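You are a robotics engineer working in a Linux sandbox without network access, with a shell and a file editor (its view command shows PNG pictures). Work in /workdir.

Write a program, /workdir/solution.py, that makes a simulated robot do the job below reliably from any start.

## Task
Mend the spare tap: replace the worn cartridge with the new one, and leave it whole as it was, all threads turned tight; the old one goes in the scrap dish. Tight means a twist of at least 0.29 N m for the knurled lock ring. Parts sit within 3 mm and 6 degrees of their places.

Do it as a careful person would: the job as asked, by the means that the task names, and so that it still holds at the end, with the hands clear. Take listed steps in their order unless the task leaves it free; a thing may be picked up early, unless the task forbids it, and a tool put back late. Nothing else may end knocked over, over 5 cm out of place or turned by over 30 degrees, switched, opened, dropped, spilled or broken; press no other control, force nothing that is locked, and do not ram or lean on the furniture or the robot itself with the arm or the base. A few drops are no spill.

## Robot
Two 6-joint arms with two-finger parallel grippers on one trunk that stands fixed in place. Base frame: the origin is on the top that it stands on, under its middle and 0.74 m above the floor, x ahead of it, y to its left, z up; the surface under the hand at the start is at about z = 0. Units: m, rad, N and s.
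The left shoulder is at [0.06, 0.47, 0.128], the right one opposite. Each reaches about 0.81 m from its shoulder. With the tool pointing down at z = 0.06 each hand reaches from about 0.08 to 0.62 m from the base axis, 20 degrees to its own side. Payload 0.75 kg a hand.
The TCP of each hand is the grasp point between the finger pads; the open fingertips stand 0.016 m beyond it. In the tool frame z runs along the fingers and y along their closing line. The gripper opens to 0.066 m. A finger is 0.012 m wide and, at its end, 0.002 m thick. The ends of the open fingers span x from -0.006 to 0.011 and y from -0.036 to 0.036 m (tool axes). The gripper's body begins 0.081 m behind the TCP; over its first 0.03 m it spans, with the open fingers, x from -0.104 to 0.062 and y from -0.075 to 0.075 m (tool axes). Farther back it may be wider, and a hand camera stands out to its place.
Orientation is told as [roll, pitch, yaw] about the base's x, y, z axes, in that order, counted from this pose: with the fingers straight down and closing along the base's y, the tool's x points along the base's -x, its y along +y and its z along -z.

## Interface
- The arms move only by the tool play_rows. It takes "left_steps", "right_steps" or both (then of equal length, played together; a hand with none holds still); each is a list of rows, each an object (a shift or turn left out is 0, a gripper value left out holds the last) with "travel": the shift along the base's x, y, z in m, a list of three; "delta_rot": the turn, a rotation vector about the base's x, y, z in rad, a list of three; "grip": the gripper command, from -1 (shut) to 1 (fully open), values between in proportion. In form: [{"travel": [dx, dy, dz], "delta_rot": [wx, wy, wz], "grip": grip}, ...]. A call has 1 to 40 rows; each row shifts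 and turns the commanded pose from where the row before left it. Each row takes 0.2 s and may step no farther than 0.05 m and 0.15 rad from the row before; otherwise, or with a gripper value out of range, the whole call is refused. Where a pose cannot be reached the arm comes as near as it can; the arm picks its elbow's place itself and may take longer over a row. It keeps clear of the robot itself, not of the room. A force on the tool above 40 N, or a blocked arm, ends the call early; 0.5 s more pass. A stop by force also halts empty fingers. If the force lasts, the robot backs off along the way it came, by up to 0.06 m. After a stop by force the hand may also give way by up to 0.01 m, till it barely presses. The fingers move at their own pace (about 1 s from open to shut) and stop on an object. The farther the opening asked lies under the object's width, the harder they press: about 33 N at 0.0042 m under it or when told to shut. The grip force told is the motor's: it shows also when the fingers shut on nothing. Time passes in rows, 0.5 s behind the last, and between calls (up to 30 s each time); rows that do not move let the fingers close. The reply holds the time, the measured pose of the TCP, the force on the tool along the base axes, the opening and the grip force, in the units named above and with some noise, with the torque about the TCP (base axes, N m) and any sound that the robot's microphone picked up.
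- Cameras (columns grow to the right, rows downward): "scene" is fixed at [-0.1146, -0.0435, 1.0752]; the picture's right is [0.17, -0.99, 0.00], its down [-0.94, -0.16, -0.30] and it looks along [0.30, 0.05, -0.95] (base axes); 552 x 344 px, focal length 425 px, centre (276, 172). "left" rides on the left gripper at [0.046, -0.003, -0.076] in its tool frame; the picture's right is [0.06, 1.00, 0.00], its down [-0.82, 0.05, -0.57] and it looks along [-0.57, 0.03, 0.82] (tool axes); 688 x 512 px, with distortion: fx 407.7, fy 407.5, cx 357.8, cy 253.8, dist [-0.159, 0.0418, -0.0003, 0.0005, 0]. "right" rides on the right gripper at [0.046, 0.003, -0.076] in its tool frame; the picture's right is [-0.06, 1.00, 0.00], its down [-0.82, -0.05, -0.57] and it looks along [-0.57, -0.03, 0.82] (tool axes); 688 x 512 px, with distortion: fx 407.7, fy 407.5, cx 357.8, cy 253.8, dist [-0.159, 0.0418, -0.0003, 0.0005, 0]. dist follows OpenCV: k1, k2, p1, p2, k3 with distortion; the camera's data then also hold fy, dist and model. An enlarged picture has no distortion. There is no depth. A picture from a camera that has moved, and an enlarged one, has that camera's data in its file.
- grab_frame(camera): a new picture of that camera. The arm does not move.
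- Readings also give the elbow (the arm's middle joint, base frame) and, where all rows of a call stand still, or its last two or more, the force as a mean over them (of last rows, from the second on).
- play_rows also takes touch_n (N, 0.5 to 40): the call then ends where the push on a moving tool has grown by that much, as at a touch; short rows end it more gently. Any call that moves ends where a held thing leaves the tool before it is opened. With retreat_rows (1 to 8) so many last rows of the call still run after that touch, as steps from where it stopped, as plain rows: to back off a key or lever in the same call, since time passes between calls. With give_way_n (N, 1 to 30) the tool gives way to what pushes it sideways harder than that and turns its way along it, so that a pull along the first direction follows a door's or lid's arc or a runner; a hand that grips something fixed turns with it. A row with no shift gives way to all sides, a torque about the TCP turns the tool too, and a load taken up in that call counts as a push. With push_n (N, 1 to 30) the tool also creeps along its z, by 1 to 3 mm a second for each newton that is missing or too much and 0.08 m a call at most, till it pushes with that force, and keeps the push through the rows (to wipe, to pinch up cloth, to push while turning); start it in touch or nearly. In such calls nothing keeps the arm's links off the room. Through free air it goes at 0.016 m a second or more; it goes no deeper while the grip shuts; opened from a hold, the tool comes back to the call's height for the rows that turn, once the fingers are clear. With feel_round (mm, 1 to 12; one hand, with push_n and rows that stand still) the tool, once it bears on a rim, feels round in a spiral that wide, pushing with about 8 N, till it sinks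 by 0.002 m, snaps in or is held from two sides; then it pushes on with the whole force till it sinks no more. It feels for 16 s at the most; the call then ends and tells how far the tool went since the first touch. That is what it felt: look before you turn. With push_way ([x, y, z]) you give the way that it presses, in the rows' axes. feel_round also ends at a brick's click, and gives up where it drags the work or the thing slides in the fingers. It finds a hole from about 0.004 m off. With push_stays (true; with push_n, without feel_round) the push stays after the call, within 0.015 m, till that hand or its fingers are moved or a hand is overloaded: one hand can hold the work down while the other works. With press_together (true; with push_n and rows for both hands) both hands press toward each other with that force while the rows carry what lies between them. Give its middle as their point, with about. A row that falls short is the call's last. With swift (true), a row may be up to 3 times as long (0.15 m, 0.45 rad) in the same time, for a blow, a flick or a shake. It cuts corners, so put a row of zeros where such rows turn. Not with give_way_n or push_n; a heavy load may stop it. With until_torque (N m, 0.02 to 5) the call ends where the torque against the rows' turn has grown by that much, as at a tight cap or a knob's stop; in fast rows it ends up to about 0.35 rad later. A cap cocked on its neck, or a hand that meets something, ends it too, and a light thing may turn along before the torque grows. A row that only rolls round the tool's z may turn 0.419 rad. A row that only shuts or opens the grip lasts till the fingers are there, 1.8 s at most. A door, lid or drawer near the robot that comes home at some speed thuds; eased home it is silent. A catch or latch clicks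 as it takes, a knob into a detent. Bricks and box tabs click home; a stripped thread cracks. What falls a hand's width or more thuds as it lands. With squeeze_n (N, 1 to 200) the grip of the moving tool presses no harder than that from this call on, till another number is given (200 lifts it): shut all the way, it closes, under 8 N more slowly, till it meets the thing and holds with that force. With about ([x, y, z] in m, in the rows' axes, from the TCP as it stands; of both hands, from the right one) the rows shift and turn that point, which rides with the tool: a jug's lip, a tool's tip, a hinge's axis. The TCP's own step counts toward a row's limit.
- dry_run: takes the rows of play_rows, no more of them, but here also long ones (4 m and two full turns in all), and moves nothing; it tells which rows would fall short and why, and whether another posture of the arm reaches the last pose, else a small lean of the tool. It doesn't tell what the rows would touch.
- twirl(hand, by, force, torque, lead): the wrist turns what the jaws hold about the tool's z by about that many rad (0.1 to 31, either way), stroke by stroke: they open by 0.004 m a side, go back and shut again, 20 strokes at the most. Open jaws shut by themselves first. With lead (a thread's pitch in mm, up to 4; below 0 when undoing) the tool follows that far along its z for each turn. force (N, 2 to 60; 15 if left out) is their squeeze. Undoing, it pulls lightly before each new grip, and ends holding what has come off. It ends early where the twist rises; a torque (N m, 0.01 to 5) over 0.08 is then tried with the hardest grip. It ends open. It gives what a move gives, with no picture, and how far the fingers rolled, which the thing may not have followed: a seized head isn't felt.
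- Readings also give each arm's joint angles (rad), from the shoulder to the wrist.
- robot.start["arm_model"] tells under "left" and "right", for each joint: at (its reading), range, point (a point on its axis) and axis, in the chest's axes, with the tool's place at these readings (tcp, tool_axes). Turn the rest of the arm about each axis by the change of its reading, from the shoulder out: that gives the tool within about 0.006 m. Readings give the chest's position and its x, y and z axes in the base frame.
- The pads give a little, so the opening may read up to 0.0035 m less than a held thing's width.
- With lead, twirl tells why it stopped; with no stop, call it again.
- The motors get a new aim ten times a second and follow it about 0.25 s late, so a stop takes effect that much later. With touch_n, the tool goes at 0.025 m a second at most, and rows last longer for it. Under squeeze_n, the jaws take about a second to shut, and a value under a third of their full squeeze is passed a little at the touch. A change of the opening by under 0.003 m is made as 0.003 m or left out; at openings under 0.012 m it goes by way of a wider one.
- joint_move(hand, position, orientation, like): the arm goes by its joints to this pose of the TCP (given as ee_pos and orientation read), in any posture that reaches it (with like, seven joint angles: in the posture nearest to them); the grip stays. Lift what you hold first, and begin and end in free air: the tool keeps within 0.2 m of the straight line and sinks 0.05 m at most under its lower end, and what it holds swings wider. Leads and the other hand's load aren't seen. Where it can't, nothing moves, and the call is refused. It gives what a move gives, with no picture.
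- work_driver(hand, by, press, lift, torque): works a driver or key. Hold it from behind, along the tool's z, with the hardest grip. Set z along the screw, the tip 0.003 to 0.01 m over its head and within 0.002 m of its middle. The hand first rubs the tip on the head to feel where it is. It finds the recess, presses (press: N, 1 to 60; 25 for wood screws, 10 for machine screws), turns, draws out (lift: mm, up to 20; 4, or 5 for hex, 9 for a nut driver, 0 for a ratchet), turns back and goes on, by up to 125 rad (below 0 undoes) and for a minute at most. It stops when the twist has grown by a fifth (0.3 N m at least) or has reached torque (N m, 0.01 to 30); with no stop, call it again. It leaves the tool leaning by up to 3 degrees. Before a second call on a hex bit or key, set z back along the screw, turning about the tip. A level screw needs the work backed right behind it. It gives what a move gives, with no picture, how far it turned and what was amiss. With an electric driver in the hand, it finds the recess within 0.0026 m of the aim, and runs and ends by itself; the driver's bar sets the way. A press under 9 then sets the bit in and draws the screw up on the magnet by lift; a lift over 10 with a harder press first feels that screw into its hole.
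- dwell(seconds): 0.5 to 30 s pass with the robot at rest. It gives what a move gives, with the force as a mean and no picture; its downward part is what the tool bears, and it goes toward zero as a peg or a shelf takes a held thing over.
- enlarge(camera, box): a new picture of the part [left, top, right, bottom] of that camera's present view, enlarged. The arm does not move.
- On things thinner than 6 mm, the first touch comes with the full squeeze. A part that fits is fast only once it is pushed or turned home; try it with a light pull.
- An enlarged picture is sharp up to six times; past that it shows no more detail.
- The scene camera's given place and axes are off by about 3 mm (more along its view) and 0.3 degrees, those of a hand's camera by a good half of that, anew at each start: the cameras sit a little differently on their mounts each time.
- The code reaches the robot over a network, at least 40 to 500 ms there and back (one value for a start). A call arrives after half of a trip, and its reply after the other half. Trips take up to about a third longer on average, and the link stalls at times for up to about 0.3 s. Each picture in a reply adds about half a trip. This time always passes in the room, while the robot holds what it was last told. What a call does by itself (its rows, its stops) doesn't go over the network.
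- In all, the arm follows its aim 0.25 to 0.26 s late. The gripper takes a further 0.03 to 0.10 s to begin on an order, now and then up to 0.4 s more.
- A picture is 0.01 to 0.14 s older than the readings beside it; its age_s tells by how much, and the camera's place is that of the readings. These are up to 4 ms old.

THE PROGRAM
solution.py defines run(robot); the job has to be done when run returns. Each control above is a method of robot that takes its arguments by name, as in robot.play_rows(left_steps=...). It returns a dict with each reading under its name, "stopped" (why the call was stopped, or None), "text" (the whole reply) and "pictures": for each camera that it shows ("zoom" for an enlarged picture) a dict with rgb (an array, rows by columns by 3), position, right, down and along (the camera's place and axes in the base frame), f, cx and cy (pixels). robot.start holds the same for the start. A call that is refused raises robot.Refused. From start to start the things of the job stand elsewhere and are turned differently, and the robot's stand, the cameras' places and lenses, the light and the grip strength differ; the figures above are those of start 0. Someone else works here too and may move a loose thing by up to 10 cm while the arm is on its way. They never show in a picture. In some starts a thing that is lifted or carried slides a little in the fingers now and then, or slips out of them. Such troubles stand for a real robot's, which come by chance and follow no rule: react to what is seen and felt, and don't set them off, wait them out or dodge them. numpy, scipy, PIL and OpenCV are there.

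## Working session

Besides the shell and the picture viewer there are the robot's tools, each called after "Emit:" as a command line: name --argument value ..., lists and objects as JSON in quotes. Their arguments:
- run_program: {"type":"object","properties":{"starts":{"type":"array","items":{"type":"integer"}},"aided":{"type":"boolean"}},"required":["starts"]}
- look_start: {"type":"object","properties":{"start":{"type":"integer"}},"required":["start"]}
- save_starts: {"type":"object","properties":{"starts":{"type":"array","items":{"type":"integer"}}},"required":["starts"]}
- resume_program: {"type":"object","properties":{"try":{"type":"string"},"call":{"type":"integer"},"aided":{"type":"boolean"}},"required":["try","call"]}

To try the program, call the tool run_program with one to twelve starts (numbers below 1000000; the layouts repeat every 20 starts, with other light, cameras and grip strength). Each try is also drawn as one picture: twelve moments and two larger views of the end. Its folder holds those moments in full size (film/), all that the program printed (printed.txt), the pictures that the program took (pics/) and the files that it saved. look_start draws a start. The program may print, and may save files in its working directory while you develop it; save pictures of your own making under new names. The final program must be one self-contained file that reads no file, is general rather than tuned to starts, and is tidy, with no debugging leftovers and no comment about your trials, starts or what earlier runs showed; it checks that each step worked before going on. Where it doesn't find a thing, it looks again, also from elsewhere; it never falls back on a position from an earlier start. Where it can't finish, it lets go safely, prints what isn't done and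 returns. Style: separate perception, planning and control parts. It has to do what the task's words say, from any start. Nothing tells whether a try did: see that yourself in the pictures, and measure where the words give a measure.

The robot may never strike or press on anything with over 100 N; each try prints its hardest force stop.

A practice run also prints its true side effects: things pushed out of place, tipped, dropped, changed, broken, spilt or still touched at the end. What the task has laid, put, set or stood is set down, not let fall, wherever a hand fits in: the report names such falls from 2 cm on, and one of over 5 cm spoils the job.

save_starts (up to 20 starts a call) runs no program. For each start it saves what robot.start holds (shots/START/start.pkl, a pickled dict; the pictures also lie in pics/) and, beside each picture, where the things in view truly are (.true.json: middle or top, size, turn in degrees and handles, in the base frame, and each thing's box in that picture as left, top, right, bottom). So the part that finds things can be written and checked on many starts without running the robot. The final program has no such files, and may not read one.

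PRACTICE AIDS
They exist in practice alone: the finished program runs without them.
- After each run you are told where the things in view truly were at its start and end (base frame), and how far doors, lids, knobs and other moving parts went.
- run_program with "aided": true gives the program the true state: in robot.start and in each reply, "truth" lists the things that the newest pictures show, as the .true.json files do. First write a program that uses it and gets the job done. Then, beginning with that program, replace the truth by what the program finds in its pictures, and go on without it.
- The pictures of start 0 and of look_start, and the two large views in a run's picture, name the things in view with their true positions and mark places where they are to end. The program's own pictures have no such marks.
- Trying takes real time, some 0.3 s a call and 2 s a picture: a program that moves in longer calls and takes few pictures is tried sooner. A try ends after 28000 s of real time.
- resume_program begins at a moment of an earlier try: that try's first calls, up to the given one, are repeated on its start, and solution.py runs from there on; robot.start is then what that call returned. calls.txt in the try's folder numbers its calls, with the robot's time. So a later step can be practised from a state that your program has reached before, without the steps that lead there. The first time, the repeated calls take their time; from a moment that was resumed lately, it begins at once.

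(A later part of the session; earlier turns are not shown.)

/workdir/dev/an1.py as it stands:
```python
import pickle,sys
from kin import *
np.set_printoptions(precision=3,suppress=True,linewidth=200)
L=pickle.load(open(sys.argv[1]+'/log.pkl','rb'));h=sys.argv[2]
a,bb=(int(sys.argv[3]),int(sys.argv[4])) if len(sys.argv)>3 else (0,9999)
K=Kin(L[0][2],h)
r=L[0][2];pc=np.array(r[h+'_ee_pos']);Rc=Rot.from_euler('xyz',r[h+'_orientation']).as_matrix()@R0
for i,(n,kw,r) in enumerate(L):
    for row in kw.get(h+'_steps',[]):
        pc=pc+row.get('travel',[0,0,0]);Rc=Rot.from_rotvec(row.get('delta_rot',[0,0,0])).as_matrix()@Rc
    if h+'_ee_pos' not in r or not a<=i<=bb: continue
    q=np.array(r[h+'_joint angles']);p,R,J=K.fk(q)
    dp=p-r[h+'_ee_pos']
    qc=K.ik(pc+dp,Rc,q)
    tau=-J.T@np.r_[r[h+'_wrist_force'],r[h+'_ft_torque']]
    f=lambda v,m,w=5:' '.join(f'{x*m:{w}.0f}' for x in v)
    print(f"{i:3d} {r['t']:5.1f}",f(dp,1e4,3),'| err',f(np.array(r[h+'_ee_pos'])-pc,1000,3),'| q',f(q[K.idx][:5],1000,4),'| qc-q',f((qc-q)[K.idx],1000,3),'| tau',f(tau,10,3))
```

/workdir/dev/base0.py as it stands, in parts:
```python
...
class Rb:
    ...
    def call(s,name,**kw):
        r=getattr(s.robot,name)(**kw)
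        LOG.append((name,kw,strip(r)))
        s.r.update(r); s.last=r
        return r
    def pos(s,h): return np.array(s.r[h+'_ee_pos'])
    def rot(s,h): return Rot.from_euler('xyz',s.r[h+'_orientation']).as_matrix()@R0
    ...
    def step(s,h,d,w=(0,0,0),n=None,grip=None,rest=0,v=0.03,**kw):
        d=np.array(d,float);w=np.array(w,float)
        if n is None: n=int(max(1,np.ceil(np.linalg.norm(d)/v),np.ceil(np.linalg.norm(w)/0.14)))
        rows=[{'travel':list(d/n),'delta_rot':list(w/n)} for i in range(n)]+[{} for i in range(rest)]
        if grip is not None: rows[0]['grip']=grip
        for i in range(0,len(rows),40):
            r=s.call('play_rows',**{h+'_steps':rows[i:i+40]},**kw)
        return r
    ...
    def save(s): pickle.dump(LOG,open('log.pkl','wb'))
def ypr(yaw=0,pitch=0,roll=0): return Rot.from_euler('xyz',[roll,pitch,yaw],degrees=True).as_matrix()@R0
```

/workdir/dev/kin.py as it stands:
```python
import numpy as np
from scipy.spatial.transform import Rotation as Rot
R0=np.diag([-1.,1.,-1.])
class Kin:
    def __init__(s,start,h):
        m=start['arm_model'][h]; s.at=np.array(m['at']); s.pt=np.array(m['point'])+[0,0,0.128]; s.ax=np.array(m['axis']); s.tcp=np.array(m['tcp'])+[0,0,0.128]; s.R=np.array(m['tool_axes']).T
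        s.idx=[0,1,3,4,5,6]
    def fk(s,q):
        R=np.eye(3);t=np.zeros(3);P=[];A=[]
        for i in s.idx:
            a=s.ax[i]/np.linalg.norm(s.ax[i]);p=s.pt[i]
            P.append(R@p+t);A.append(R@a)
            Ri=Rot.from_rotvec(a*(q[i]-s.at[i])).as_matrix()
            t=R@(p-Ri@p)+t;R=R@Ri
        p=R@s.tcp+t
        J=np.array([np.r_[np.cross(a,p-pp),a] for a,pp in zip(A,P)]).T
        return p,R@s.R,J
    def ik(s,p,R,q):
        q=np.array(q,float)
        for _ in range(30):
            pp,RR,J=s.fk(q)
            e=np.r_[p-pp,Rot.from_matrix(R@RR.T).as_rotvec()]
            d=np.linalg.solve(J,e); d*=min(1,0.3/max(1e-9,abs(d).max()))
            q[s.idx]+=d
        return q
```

View /workdir/pics/z1.png

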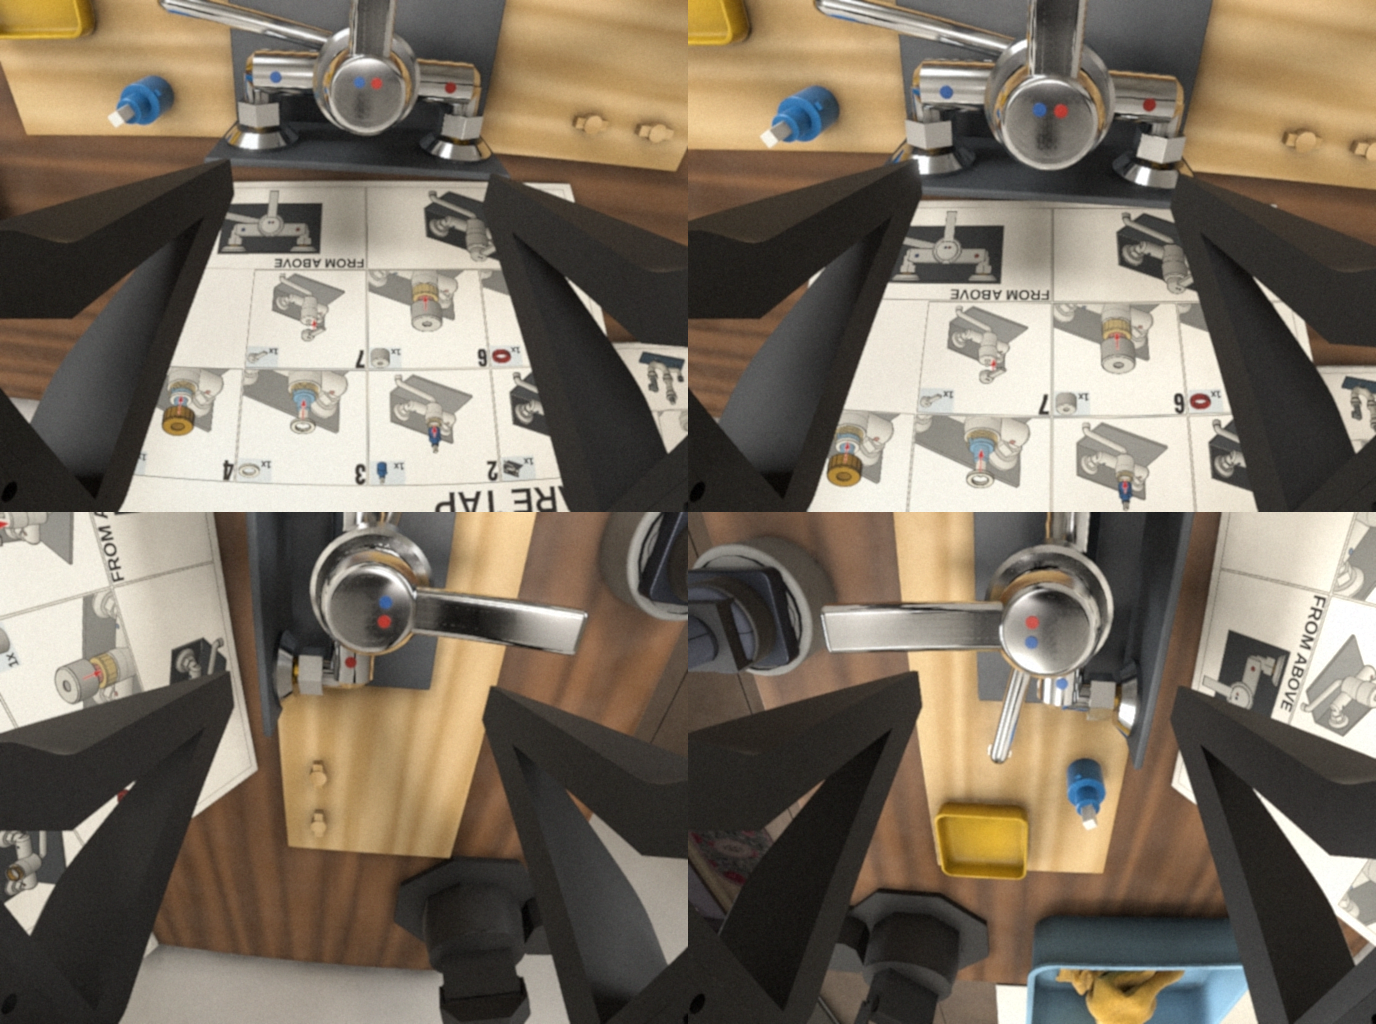

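```bash
cd /workdir/dev; cat > e2.py <<'E'
def run(robot):
    b=Rb(robot)
    T={t['name']:t for t in robot.start['truth']}
    c=np.array(T['cover dome']['centre']); c[2]=0
    h='left'; K=Kin(robot.start,h)
    pc=b.pos(h).copy(); Rc=b.rot(h)
    def cmd(p,R,**kw):
        nonlocal pc,Rc
        b.step(h,p-pc,Rot.from_matrix(R@Rc.T).as_rotvec(),**kw); pc=p;Rc=R
    def zoom(p,half):
        s=robot.start['pictures']['scene']; d=p-s['position']
        u=s['cx']+s['f']*d@s['right']/(d@s['along']); v=s['cy']+s['f']*d@s['down']/(d@s['along'])
        w=half*s['f']/(d@s['along'])
        b.call('enlarge',camera='scene',box=[int(u-w*1.6),int(v-w),int(u+w*1.6),int(v+w)])
    zoom(c+[0,0,0.07],0.13)
    zoom(c+[0.045,-0.185,0.04],0.065)
    zoom(c+[0.045,0.27,0.01],0.065)
    cmd(c+[0,0,0.25],ypr(0)); 
    cmd(c+[0,0,0.235],ypr(0),rest=2); 
    q0=K.ik(pc,Rc,b.r[h+'_joint angles'])
    amp=np.array([0.02,0.03,0,-0.03,0.03,0.03,0.02])
    for k in list(range(1,7))+list(range(5,-7,-1))+list(range(-5,7)):
        p,R,_=K.fk(q0+amp*k/6)
        cmd(p,R,rest=1)
        if k%3==0: b.call('grab_frame',camera=h)
    for yaw in (0,45,90,-45,-90):
        cmd(c+[0,0,0.25],ypr(yaw),rest=1); b.call('grab_frame',camera=h)
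    for yaw,d in ((-90,[0,0.1,0.25]),(-45,[-0.06,0.08,0.25]),(0,[-0.07,0,0.25])):
        cmd(c+d,ypr(yaw),rest=1); b.call('grab_frame',camera=h)
    b.save()
E
cat base0.py kin.py e2.py > ../solution.py
```

```text
(no output)
```

Emit:
run_program --starts '[0,1,12,18]' --aided true

```text
start 0: the program ran to its end; ended at 56 s after 61 calls; force stops 0; side effects: none; picture: runs/004_start0/film.png
truly, at the start (base frame, m): new cartridge middle [0.268, -0.155, 0.047], turned -60.0 degrees; cover dome middle [0.223, 0.03, 0.129], turned -90.0 degrees; tap handle middle [0.19, 0.03, 0.168], turned -90.0 degrees; scrap dish inside top [0.168, -0.245, 0.013], turned -90.0 degrees; scrap dish middle [0.168, -0.245, 0.022], turned -90.0 degrees; yellow t-shirt middle [0.369, -0.507, 0.037], its own corners (two of the hem, then the upper outer ends) [[0.373, -0.586, 0.006], [0.365, -0.514, 0.006], [0.467, -0.458, 0.006], [0.292, -0.562, 0.006]], the middle of its top edge [0.392, -0.423, 0.01], 21% lying open; washing basket middle [0.378, -0.51, 0.04], turned 0.0 degrees; tap stand middle [0.231, 0.003, 0.065], turned -90.0 degrees; tap leaflet middle [0.444, 0.046, 0.133], turned -87.0 degrees; trap leaflet middle [0.667, 0.462, 0.133], turned -90.0 degrees; tap parts board middle [0.208, 0.03, 0.01], turned -90.0 degrees
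truly, at the end (base frame, m): new cartridge middle [0.268, -0.155, 0.047], turned -60.0 degrees; cover dome middle [0.223, 0.03, 0.129], turned -90.0 degrees; tap handle middle [0.19, 0.03, 0.168], turned -90.0 degrees; scrap dish inside top [0.168, -0.245, 0.013], turned -90.0 degrees; tap stand middle [0.231, 0.003, 0.065], turned -90.0 degrees; tap parts board middle [0.208, 0.03, 0.01], turned -90.0 degrees; tap leaflet middle [0.444, 0.046, 0.133], turned -87.0 degrees; scrap dish middle [0.168, -0.245, 0.022], turned -90.0 degrees; yellow t-shirt middle [0.369, -0.507, 0.037], its own corners (two of the hem, then the upper outer ends) [[0.373, -0.586, 0.006], [0.365, -0.514, 0.006], [0.467, -0.458, 0.006], [0.292, -0.562, 0.006]], the middle of its top edge [0.392, -0.423, 0.01], 21% lying open; washing basket middle [0.378, -0.51, 0.04], turned 0.0 degrees

start 1: the program crashed; ended at 0 s after 1 calls; force stops 0; side effects: none; picture: runs/004_start1/film.png
truly, at the start (base frame, m): new cartridge middle [0.268, -0.155, 0.047], turned -60.0 degrees; cover dome middle [0.223, 0.03, 0.129], turned -90.0 degrees; tap handle middle [0.19, 0.03, 0.168], turned -90.0 degrees; scrap dish inside top [0.255, -0.251, 0.013], turned 4.0 degrees; tap stand middle [0.231, 0.003, 0.065], turned -90.0 degrees; scrap dish middle [0.255, -0.251, 0.022], turned 4.0 degrees; tap leaflet middle [0.439, -0.063, 0.133], turned -91.0 degrees; tap parts board middle [0.208, 0.03, 0.01], turned -90.0 degrees; yellow t-shirt middle [0.369, -0.507, 0.037], its own corners (two of the hem, then the upper outer ends) [[0.373, -0.586, 0.006], [0.365, -0.514, 0.006], [0.467, -0.458, 0.006], [0.292, -0.562, 0.006]], the middle of its top edge [0.392, -0.423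, 0.01], 21% lying open; washing basket middle [0.378, -0.51, 0.04], turned 0.0 degrees; filter leaflet middle [0.667, 0.03, 0.133], turned -90.0 degrees
truly, at the end (base frame, m): new cartridge middle [0.268, -0.155, 0.047], turned -60.0 degrees; cover dome middle [0.223, 0.03, 0.129], turned -90.0 degrees; tap handle middle [0.19, 0.03, 0.168], turned -90.0 degrees; scrap dish inside top [0.255, -0.251, 0.013], turned 4.0 degrees; tap stand middle [0.231, 0.003, 0.065], turned -90.0 degrees; scrap dish middle [0.255, -0.251, 0.022], turned 4.0 degrees; tap leaflet middle [0.439, -0.063, 0.133], turned -91.0 degrees; tap parts board middle [0.208, 0.03, 0.01], turned -90.0 degrees; yellow t-shirt middle [0.369, -0.507, 0.037], its own corners (two of the hem, then the upper outer ends) [[0.373, -0.586, 0.006], [0.365, -0.514, 0.006], [0.467, -0.458, 0.006], [0.292, -0.562, 0.006]], the middle of its top edge [0.392, -0.423, 0.01], 21% lying open; washing basket middle [0.378, -0.51, 0.04], turned 0.0 degrees; filter leaflet middle [0.667, 0.03, 0.133], turned -90.0 degrees
Traceback (most recent call last):
  File "solution.py", line 74, in run
    zoom(c+[0,0,0.07],0.13)
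    ~~~~^^^^^^^^^^^^^^^^^^^
  File "solution.py", line 73, in zoom
    b.call('enlarge',camera='scene',box=[int(u-w*1.6),int(v-w),int(u+w*1.6),int(v+w)])
    ~~~~~~^^^^^^^^^^^^^^^^^^^^^^^^^^^^^^^^^^^^^^^^^^^^^^^^^^^^^^^^^^^^^^^^^^^^^^^^^^^^
  File "solution.py", line 13, in call
    r=getattr(s.robot,name)(**kw)
Refused: 364 is not a number from 0 to 344

start 12: the program ran to its end; ended at 74 s after 61 calls; force stops 0; side effects: none; picture: runs/004_start12/film.png
truly, at the start (base frame, m): new cartridge middle [0.268, -0.155, 0.047], turned -60.0 degrees; cover dome middle [0.223, 0.03, 0.129], turned -90.0 degrees; tap handle middle [0.19, 0.03, 0.168], turned -90.0 degrees; scrap dish inside top [0.168, -0.245, 0.013], turned -90.0 degrees; tap stand middle [0.231, 0.003, 0.065], turned -90.0 degrees; tap leaflet middle [0.427, 0.045, 0.133], turned -90.0 degrees; tap parts board middle [0.208, 0.03, 0.01], turned -90.0 degrees; scrap dish middle [0.168, -0.245, 0.022], turned -90.0 degrees; yellow t-shirt middle [0.369, -0.507, 0.037], its own corners (two of the hem, then the upper outer ends) [[0.373, -0.586, 0.006], [0.365, -0.514, 0.006], [0.467, -0.458, 0.006], [0.292, -0.562, 0.006]], the middle of its top edge [0.392, -0.423, 0.01], 21% lying open; washing basket middle [0.378, -0.51, 0.04], turned 0.0 degrees; filter leaflet middle [0.667, 0.03, 0.133], turned -90.0 degrees
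truly, at the end (base frame, m): new cartridge middle [0.268, -0.155, 0.047], turned -60.0 degrees; cover dome middle [0.223, 0.03, 0.129], turned -90.0 degrees; tap handle middle [0.19, 0.03, 0.168], turned -90.0 degrees; scrap dish inside top [0.168, -0.245, 0.013], turned -90.0 degrees; tap stand middle [0.231, 0.003, 0.065], turned -90.0 degrees; tap parts board middle [0.208, 0.03, 0.01], turned -90.0 degrees; scrap dish middle [0.168, -0.245, 0.022], turned -90.0 degrees; tap leaflet middle [0.427, 0.045, 0.133], turned -90.0 degrees; yellow t-shirt middle [0.369, -0.507, 0.037], its own corners (two of the hem, then the upper outer ends) [[0.373, -0.586, 0.006], [0.365, -0.514, 0.006], [0.467, -0.458, 0.006], [0.292, -0.562, 0.006]], the middle of its top edge [0.392, -0.423, 0.01], 21% lying open; washing basket middle [0.378, -0.51, 0.04], turned 0.0 degrees

start 18: the program crashed; ended at 0 s after 3 calls; force stops 0; side effects: none; picture: runs/004_start18/film.png
truly, at the start (base frame, m): new cartridge middle [0.218, -0.205, 0.047], turned -60.0 degrees; cover dome middle [0.173, -0.02, 0.129], turned -90.0 degrees; tap handle middle [0.14, -0.02, 0.168], turned -90.0 degrees; scrap dish inside top [0.118, -0.295, 0.013], turned -90.0 degrees; yellow t-shirt middle [0.319, -0.557, 0.037], its own corners (two of the hem, then the upper outer ends) [[0.323, -0.636, 0.006], [0.315, -0.564, 0.006], [0.417, -0.508, 0.006], [0.242, -0.612, 0.006]], the middle of its top edge [0.342, -0.473, 0.01], 21% lying open; washing basket middle [0.328, -0.56, 0.04], turned 0.0 degrees; scrap dish middle [0.118, -0.295, 0.022], turned -90.0 degrees; trap leaflet middle [0.617, 0.412, 0.133], turned -90.0 degrees; tap stand middle [0.181, -0.047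, 0.065], turned -90.0 degrees
truly, at the end (base frame, m): new cartridge middle [0.218, -0.205, 0.047], turned -60.0 degrees; cover dome middle [0.173, -0.02, 0.129], turned -90.0 degrees; tap handle middle [0.14, -0.02, 0.168], turned -90.0 degrees; scrap dish inside top [0.118, -0.295, 0.013], turned -90.0 degrees; yellow t-shirt middle [0.319, -0.557, 0.037], its own corners (two of the hem, then the upper outer ends) [[0.323, -0.636, 0.006], [0.315, -0.564, 0.006], [0.417, -0.508, 0.006], [0.242, -0.612, 0.006]], the middle of its top edge [0.342, -0.473, 0.01], 21% lying open; washing basket middle [0.328, -0.56, 0.04], turned 0.0 degrees; scrap dish middle [0.118, -0.295, 0.022], turned -90.0 degrees; trap leaflet middle [0.617, 0.412, 0.133], turned -90.0 degrees; tap stand middle [0.181, -0.047, 0.065], turned -90.0 degrees
Traceback (most recent call last):
  File "solution.py", line 76, in run
    zoom(c+[0.045,0.27,0.01],0.065)
    ~~~~^^^^^^^^^^^^^^^^^^^^^^^^^^^
  File "solution.py", line 73, in zoom
    b.call('enlarge',camera='scene',box=[int(u-w*1.6),int(v-w),int(u+w*1.6),int(v+w)])
    ~~~~~~^^^^^^^^^^^^^^^^^^^^^^^^^^^^^^^^^^^^^^^^^^^^^^^^^^^^^^^^^^^^^^^^^^^^^^^^^^^^
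  File "solution.py", line 13, in call
    r=getattr(s.robot,name)(**kw)
Refused: 367 is not a number from 0 to 344
```

```bash
cd /workdir/dev; ls ../runs; python3 an1.py ../runs/004_start0 left
```

```text
002_start0
003_start0
004_start0
004_start1
004_start12
004_start18
  0   0.0  -4   0  -1 | err   0   0   0 | q    3 -337 1587   -2 1901 | qc-q   0  -1   1  -0  -1   1 | tau  -1   2   2  -0  -1   0
  4   4.3   2   3   4 | err   0   4  -4 | q 1216  415  929   -9 1810 | qc-q  -1  11 -32  10   9  -0 | tau   1 -20 -47  -0 -33   0
  5   5.5  -1  -0  -4 | err   1   0  -3 | q 1218  417  977  -10 1756 | qc-q  -2  -7  -1  11  -1  -0 | tau   3  22  25   1   9   0
  6   6.5   4  -1  -1 | err   2   1  -3 | q 1220  417  977  -10 1756 | qc-q  -2  -0  -9  16   6  -0 | tau   4   2 -12   3 -11  -0
  7   7.5   6   3   1 | err   1   1  -3 | q 1223  419  977   -2 1761 | qc-q  -2   1 -13  13   6  -2 | tau   2 -15 -41   2 -28   0
  8   8.6  -1  -2   5 | err   1   1  -3 | q 1230  424  970    0 1766 | qc-q  -4   3 -14  16   8  -3 | tau   4 -21 -49   2 -32   0
 10   9.7   0  -1   4 | err   1   1  -3 | q 1232  431  963    7 1773 | qc-q  -3   0 -11  14   6  -3 | tau   2 -22 -48   2 -30   0
 11  10.7  -4  -2  -5 | err   1   2  -3 | q 1234  435  962   16 1778 | qc-q  -0   1 -11  10   2  -1 | tau   0 -21 -48   1 -31  -0
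 12  11.8  -2  -1  -7 | err   2   2  -3 | q 1237  442  955   16 1785 | qc-q  -1  -2  -8  15  -1  -0 | tau  -1 -21 -50  -0 -32  -0
 14  13.0  -1  -4   1 | err   1   1  -4 | q 1237  442  953   12 1785 | qc-q  -4  -5  -7  14  -2  -1 | tau   4  -2 -17   2 -15   0
 15  14.0  -3  -1  -2 | err  -0  -1  -5 | q 1236  442  953   10 1780 | qc-q  -6 -12   3  11  -4  -5 | tau   1  12  21  -1  11  -1
 16  15.1   1  -0   2 | err  -1  -1  -6 | q 1232  442  953    9 1780 | qc-q  -6 -16   5   7  -7  -4 | tau  -5   3  -0  -3  -2   0
 18  16.3   8   2  -6 | err  -1  -2  -7 | q 1230  442  955   -2 1775 | qc-q  -9 -21  11  13 -10  -7 | tau   1  15  27  -0  15   0
 19  17.3   3  -1  -1 | err  -2  -3  -8 | q 1229  442  956   -3 1775 | qc-q -10 -26  13   9 -13  -7 | tau   4   7  20   1  14  -0
 20  18.3  -2  -1  -5 | err  -2  -4 -11 | q 1229  442  962  -12 1766 | qc-q -12 -32  14  13 -11  -6 | tau   0  10  33  -0  23  -0
 22  19.4   4  -1  -7 | err  -1  -4 -11 | q 1220  442  962  -12 1766 | qc-q  -8 -36  19   8 -16  -4 | tau  -0   5  28  -0  23  -0
 23  20.5   6   2   2 | err  -1  -5 -15 | q 1218  440  972  -21 1756 | qc-q -10 -39  11  12  -8  -6 | tau  -4  11  46  -1  35  -0
 24  21.5   5  -2   1 | err  -0  -4 -17 | q 1215  440  977  -28 1752 | qc-q -10 -43   9  14  -9  -6 | tau  -4  19  54  -2  38  -0
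 26  22.7  -1  -1   3 | err   0  -4 -16 | q 1211  431  984  -31 1745 | qc-q  -8 -40   9  12  -7  -4 | tau  -5  13  50  -2  37  -0
 27  23.8  -3  -2   5 | err  -0  -4 -16 | q 1208  422  995  -35 1735 | qc-q  -8 -36   2  11  -1  -4 | tau  -3  -0  29  -1  27   0
 28  24.8   7   1   4 | err  -1  -5 -17 | q 1206  422  995  -42 1735 | qc-q -11 -40   6  13  -6  -9 | tau   1   5  42   0  36  -0
 30  26.0   5   3  -7 | err  -0  -3 -16 | q 1206  421 1000  -35 1735 | qc-q  -8 -36   4  11  -6  -5 | tau  -5   2  22  -1  20  -0
 31  27.0  -1  -1   4 | err   1  -2 -15 | q 1208  419 1000  -33 1735 | qc-q  -5 -28  -8  14   4  -4 | tau   1   1  26   1  23   0
 32  28.1  -1  -4  -0 | err   1  -1 -14 | q 1210  419 1000  -28 1738 | qc-q  -4 -22 -13  14   4  -2 | tau   1 -22 -14   1   2   0
 34  29.2   4   1   1 | err   1  -0 -13 | q 1213  419  998  -24 1742 | qc-q  -5 -18 -15  15   6  -5 | tau   1 -18 -19   1  -5   1
 35  30.3   2  -0  -1 | err   1   1  -7 | q 1216  419  984  -19 1756 | qc-q  -4 -13  -4  15  -4  -3 | tau   1 -21 -40   1 -23   0
 36  31.3  -2   0  -1 | err   1   1  -6 | q 1222  419  981  -17 1758 | qc-q  -6  -9  -6  18  -2  -6 | tau   5  -2 -10   3  -9   1
 38  32.5  -2  -2   1 | err   1   1  -4 | q 1222  419  977   -7 1761 | qc-q  -2  -2  -9  13   2  -4 | tau   3 -16 -36   2 -23   0
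 39  33.5   3   3   2 | err   1   2  -2 | q 1225  422  969   -7 1772 | qc-q  -3  -2  -4  18  -5  -4 | tau   4 -17 -46   2 -31  -1
 40  34.5  -3  -1  -3 | err   1   1  -2 | q 1229  426  965    3 1773 | qc-q  -2  -1  -4  13  -2  -1 | tau   6  -9 -24   3 -18  -0
 42  35.6  -0   1  -1 | err   2   1  -2 | q 1232  431  960    3 1777 | qc-q  -3  -1  -4  18  -1  -3 | tau   2  -9 -33   2 -25   0
 43  36.7   3   1  -0 | err   2   1  -2 | q 1234  440  948   10 1785 | qc-q  -2  -4   1  16  -3  -5 | tau   3 -20 -48   2 -32   0
 44  37.7   2   1  -5 | err   2   1  -2 | q 1236  445  946   19 1792 | qc-q  -1  -5   1  12  -7  -2 | tau   4 -18 -47   3 -33  -0
 46  39.0   1  -2  -2 | err  -2  -2  -6 | q 1225  445  890   -9 1827 | qc-q  -9 -18   8  10 -10  -3 | tau   0  -3  -2  -0  -1   0
 48  41.1  -1  -4   6 | err  -2  -1  -3 | q 1225  445  876  -10 1838 | qc-q  -8 -17  17  11 -18   3 | tau  -1 -20 -49   0 -35   0
 50  43.3  -2   1   4 | err  -2  -1  -3 | q 1223  447  874   -7 1845 | qc-q  -7 -21  23   7 -27   3 | tau   1  -0  -8  -0  -9   0
 52  47.7  -1  -5  -2 | err  -1  -3 -12 | q 1222  449  902   -3 1812 | qc-q  -5 -20  -7   3   7  -9 | tau   2   7  24  -0  18  -0
 54  49.9   4  -2   0 | err  -0  -3 -11 | q 1216  447  904    5 1812 | qc-q  -1 -19  -9  -5   7  -3 | tau  -0   8  23   1  16  -0
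 56  51.7  -3  -2   5 | err  -0  -7 -12 | q 1129   99 1412    7 1658 | qc-q  -4 -36   7  -7   2  -5 | tau  -4   6  41  -1  24   0
 58  53.9   2  -4   4 | err   1  -3 -10 | q 1292   82 1429   -2 1656 | qc-q  -0 -27   0   2   2   2 | tau   2   2  31   2  19   0
 60  55.4   0   1   2 | err   5  38  -3 | q 1337  199 1248   -9 1702 | qc-q  25 138 -210  10  65 397 | tau   5 -11 -38   3 -23   0
```

```bash
cd /workdir/dev; ls ../runs/004_start12/pics | grep png | tr '\n' ' '; python3 -c "
import cv2,numpy as np,glob
f=['../runs/004_start12/pics/001_zoom.png','../runs/004_start18/pics/001_zoom.png','../runs/004_start12/pics/002_zoom.png','../runs/004_start12/pics/003_zoom.png']
ims=[cv2.resize(cv2.imread(x),(828,516),interpolation=cv2.INTER_CUBIC) for x in f]
cv2.imwrite('../pics/z1.png',np.vstack([np.hstack(ims[0:2]),np.hstack(ims[2:4])]))
"
```

```text
000_left.png 000_right.png 000_scene.png 001_zoom.png 002_zoom.png 003_zoom.png 010_left.png 015_left.png 020_left.png 024_left.png 029_left.png 034_left.png 039_left.png 043_left.png 048_left.png 053_left.png 055_left.png 058_left.png 061_left.png 064_left.png 066_left.png 069_left.png 071_left.png 074_left.png 
```

View /workdir/pics/z1.png

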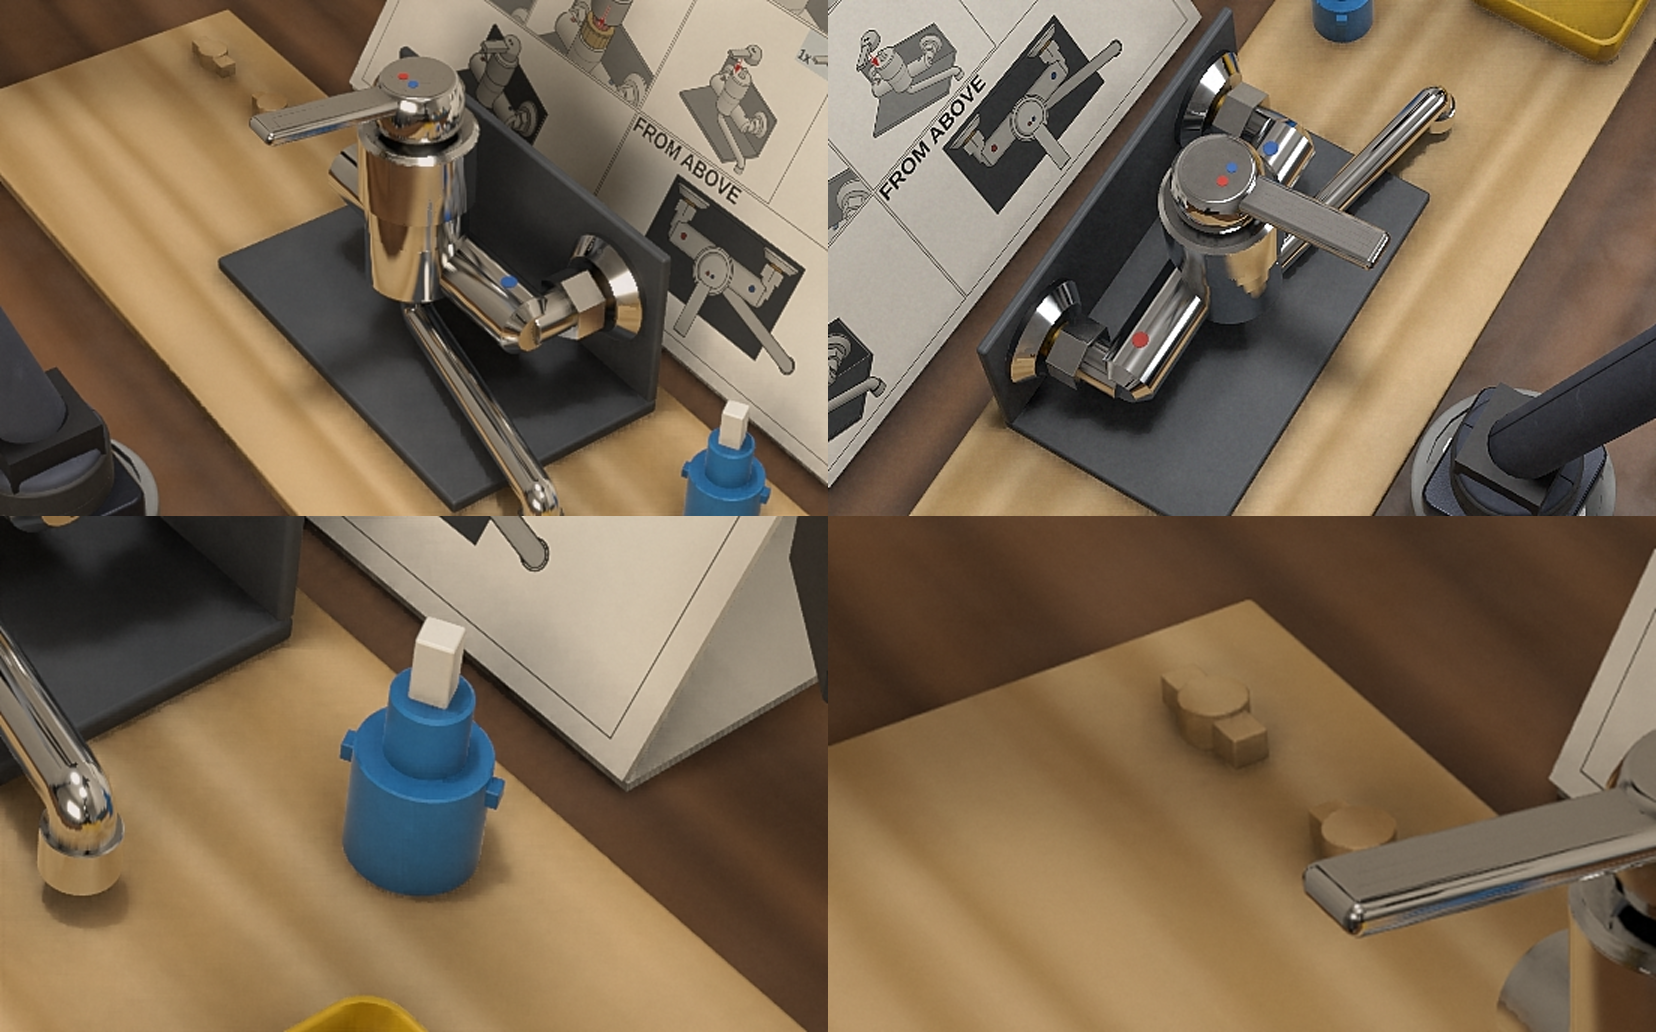

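```bash
cd /workdir/dev; cat > tri.py <<'E'
import json,numpy as np
np.set_printoptions(precision=1,suppress=True)
def cam(f,off):
    c=json.load(open(f)); c={k:np.array(v) for k,v in c.items()}; c['position']=c['position']-off; return c
A=cam('../runs/002_start0/pics/005_zoom.json',[0.223,0.03,0]);B=cam('../runs/004_start12/pics/001_zoom.json',[0.223,0.03,0]);C=cam('../runs/004_start18/pics/001_zoom.json',[0.173,-0.02,0])
A2=cam('../runs/002_start0/pics/006_zoom.json',[0.223,0.03,0]);B2=cam('../runs/004_start12/pics/003_zoom.json',[0.223,0.03,0])
A3=cam('../runs/002_start0/pics/007_zoom.json',[0.223,0.03,0]);B3=cam('../runs/004_start12/pics/002_zoom.json',[0.223,0.03,0])
def ray(c,u,v):
    u=(u%828)/1.5;v=(v%516)/1.5
    d=c['along']+c['right']*(u-c['cx'])/c['f']+c['down']*(v-c['cy'])/c['f'];return c['position'],d/np.linalg.norm(d)
def tri(name,*obs):
    M=0;b=0
    for c,u,v in obs:
        p,d=ray(c,u,v);P=np.eye(3)-np.outer(d,d);M=M+P;b=b+P@p
    x=np.linalg.solve(M,b);print(name,x*1000,[round(1000*np.linalg.norm(np.cross(x-ray(*o)[0],ray(*o)[1])),1) for o in obs])
tri('h red',(A,326,183),(B,404,77),(C,1223,181))
tri('h blue',(A,349,186),(B,414,85),(C,1232,168))
tri('b red',(A,196,199),(C,1141,340))
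tri('b blue',(A,505,249),(B,509,282),(C,1271,148))
tri('plate FL',(A,58,393),(B,220,261))
tri('plate FR',(A,597,483),(B,448,503),(C,1429,194))
tri('wall L',(A,96,24),(B,407,48),(C,978,350))
tri('wall R',(A,659,112),(B,670,258),(C,1228,8))
tri('peg1',(A2,1114,205),(B2,1214,697))
tri('peg2',(A2,1379,248),(B2,1359,829))
tri('board',(A2,980,58),(B2,1251,600))
tri('stem',(A3,333,599),(B3,442,628))
tri('lever',(A,297,400),(B,260,125),(C,1380,247))
E
python3 tri.py
```

```text
h red [ -2.7   7.3 177. ] [np.float64(2.5), np.float64(1.4), np.float64(1.9)]
h blue [ -2.5  -0.7 176.8] [np.float64(2.6), np.float64(1.4), np.float64(2.0)]
b red [19.3 62.5 74.9] [np.float64(0.1), np.float64(0.1)]
b blue [ 15.7 -56.6  86.4] [np.float64(2.8), np.float64(1.3), np.float64(2.1)]
plate FL [-52.2 109.   20.7] [np.float64(0.4), np.float64(0.4)]
plate FR [ -51.5 -105.4   16.3] [np.float64(4.2), np.float64(2.3), np.float64(2.9)]
wall L [ 72.6 112.6 108.3] [np.float64(3.4), np.float64(1.7), np.float64(2.5)]
wall R [  71.9 -106.2  108.6] [np.float64(2.7), np.float64(1.6), np.float64(2.4)]
peg1 [ 46.1 283.9  26.7] [np.float64(0.4), np.float64(0.4)]
peg2 [ 45.8 213.9  26.5] [np.float64(0.4), np.float64(0.4)]
board [ 84.7 332.2  16.7] [np.float64(0.3), np.float64(0.3)]
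stem [  46.3 -183.8   89.3] [np.float64(0.5), np.float64(0.5)]
lever [-84.3   2.9 184.4] [np.float64(2.7), np.float64(1.3), np.float64(2.0)]
```

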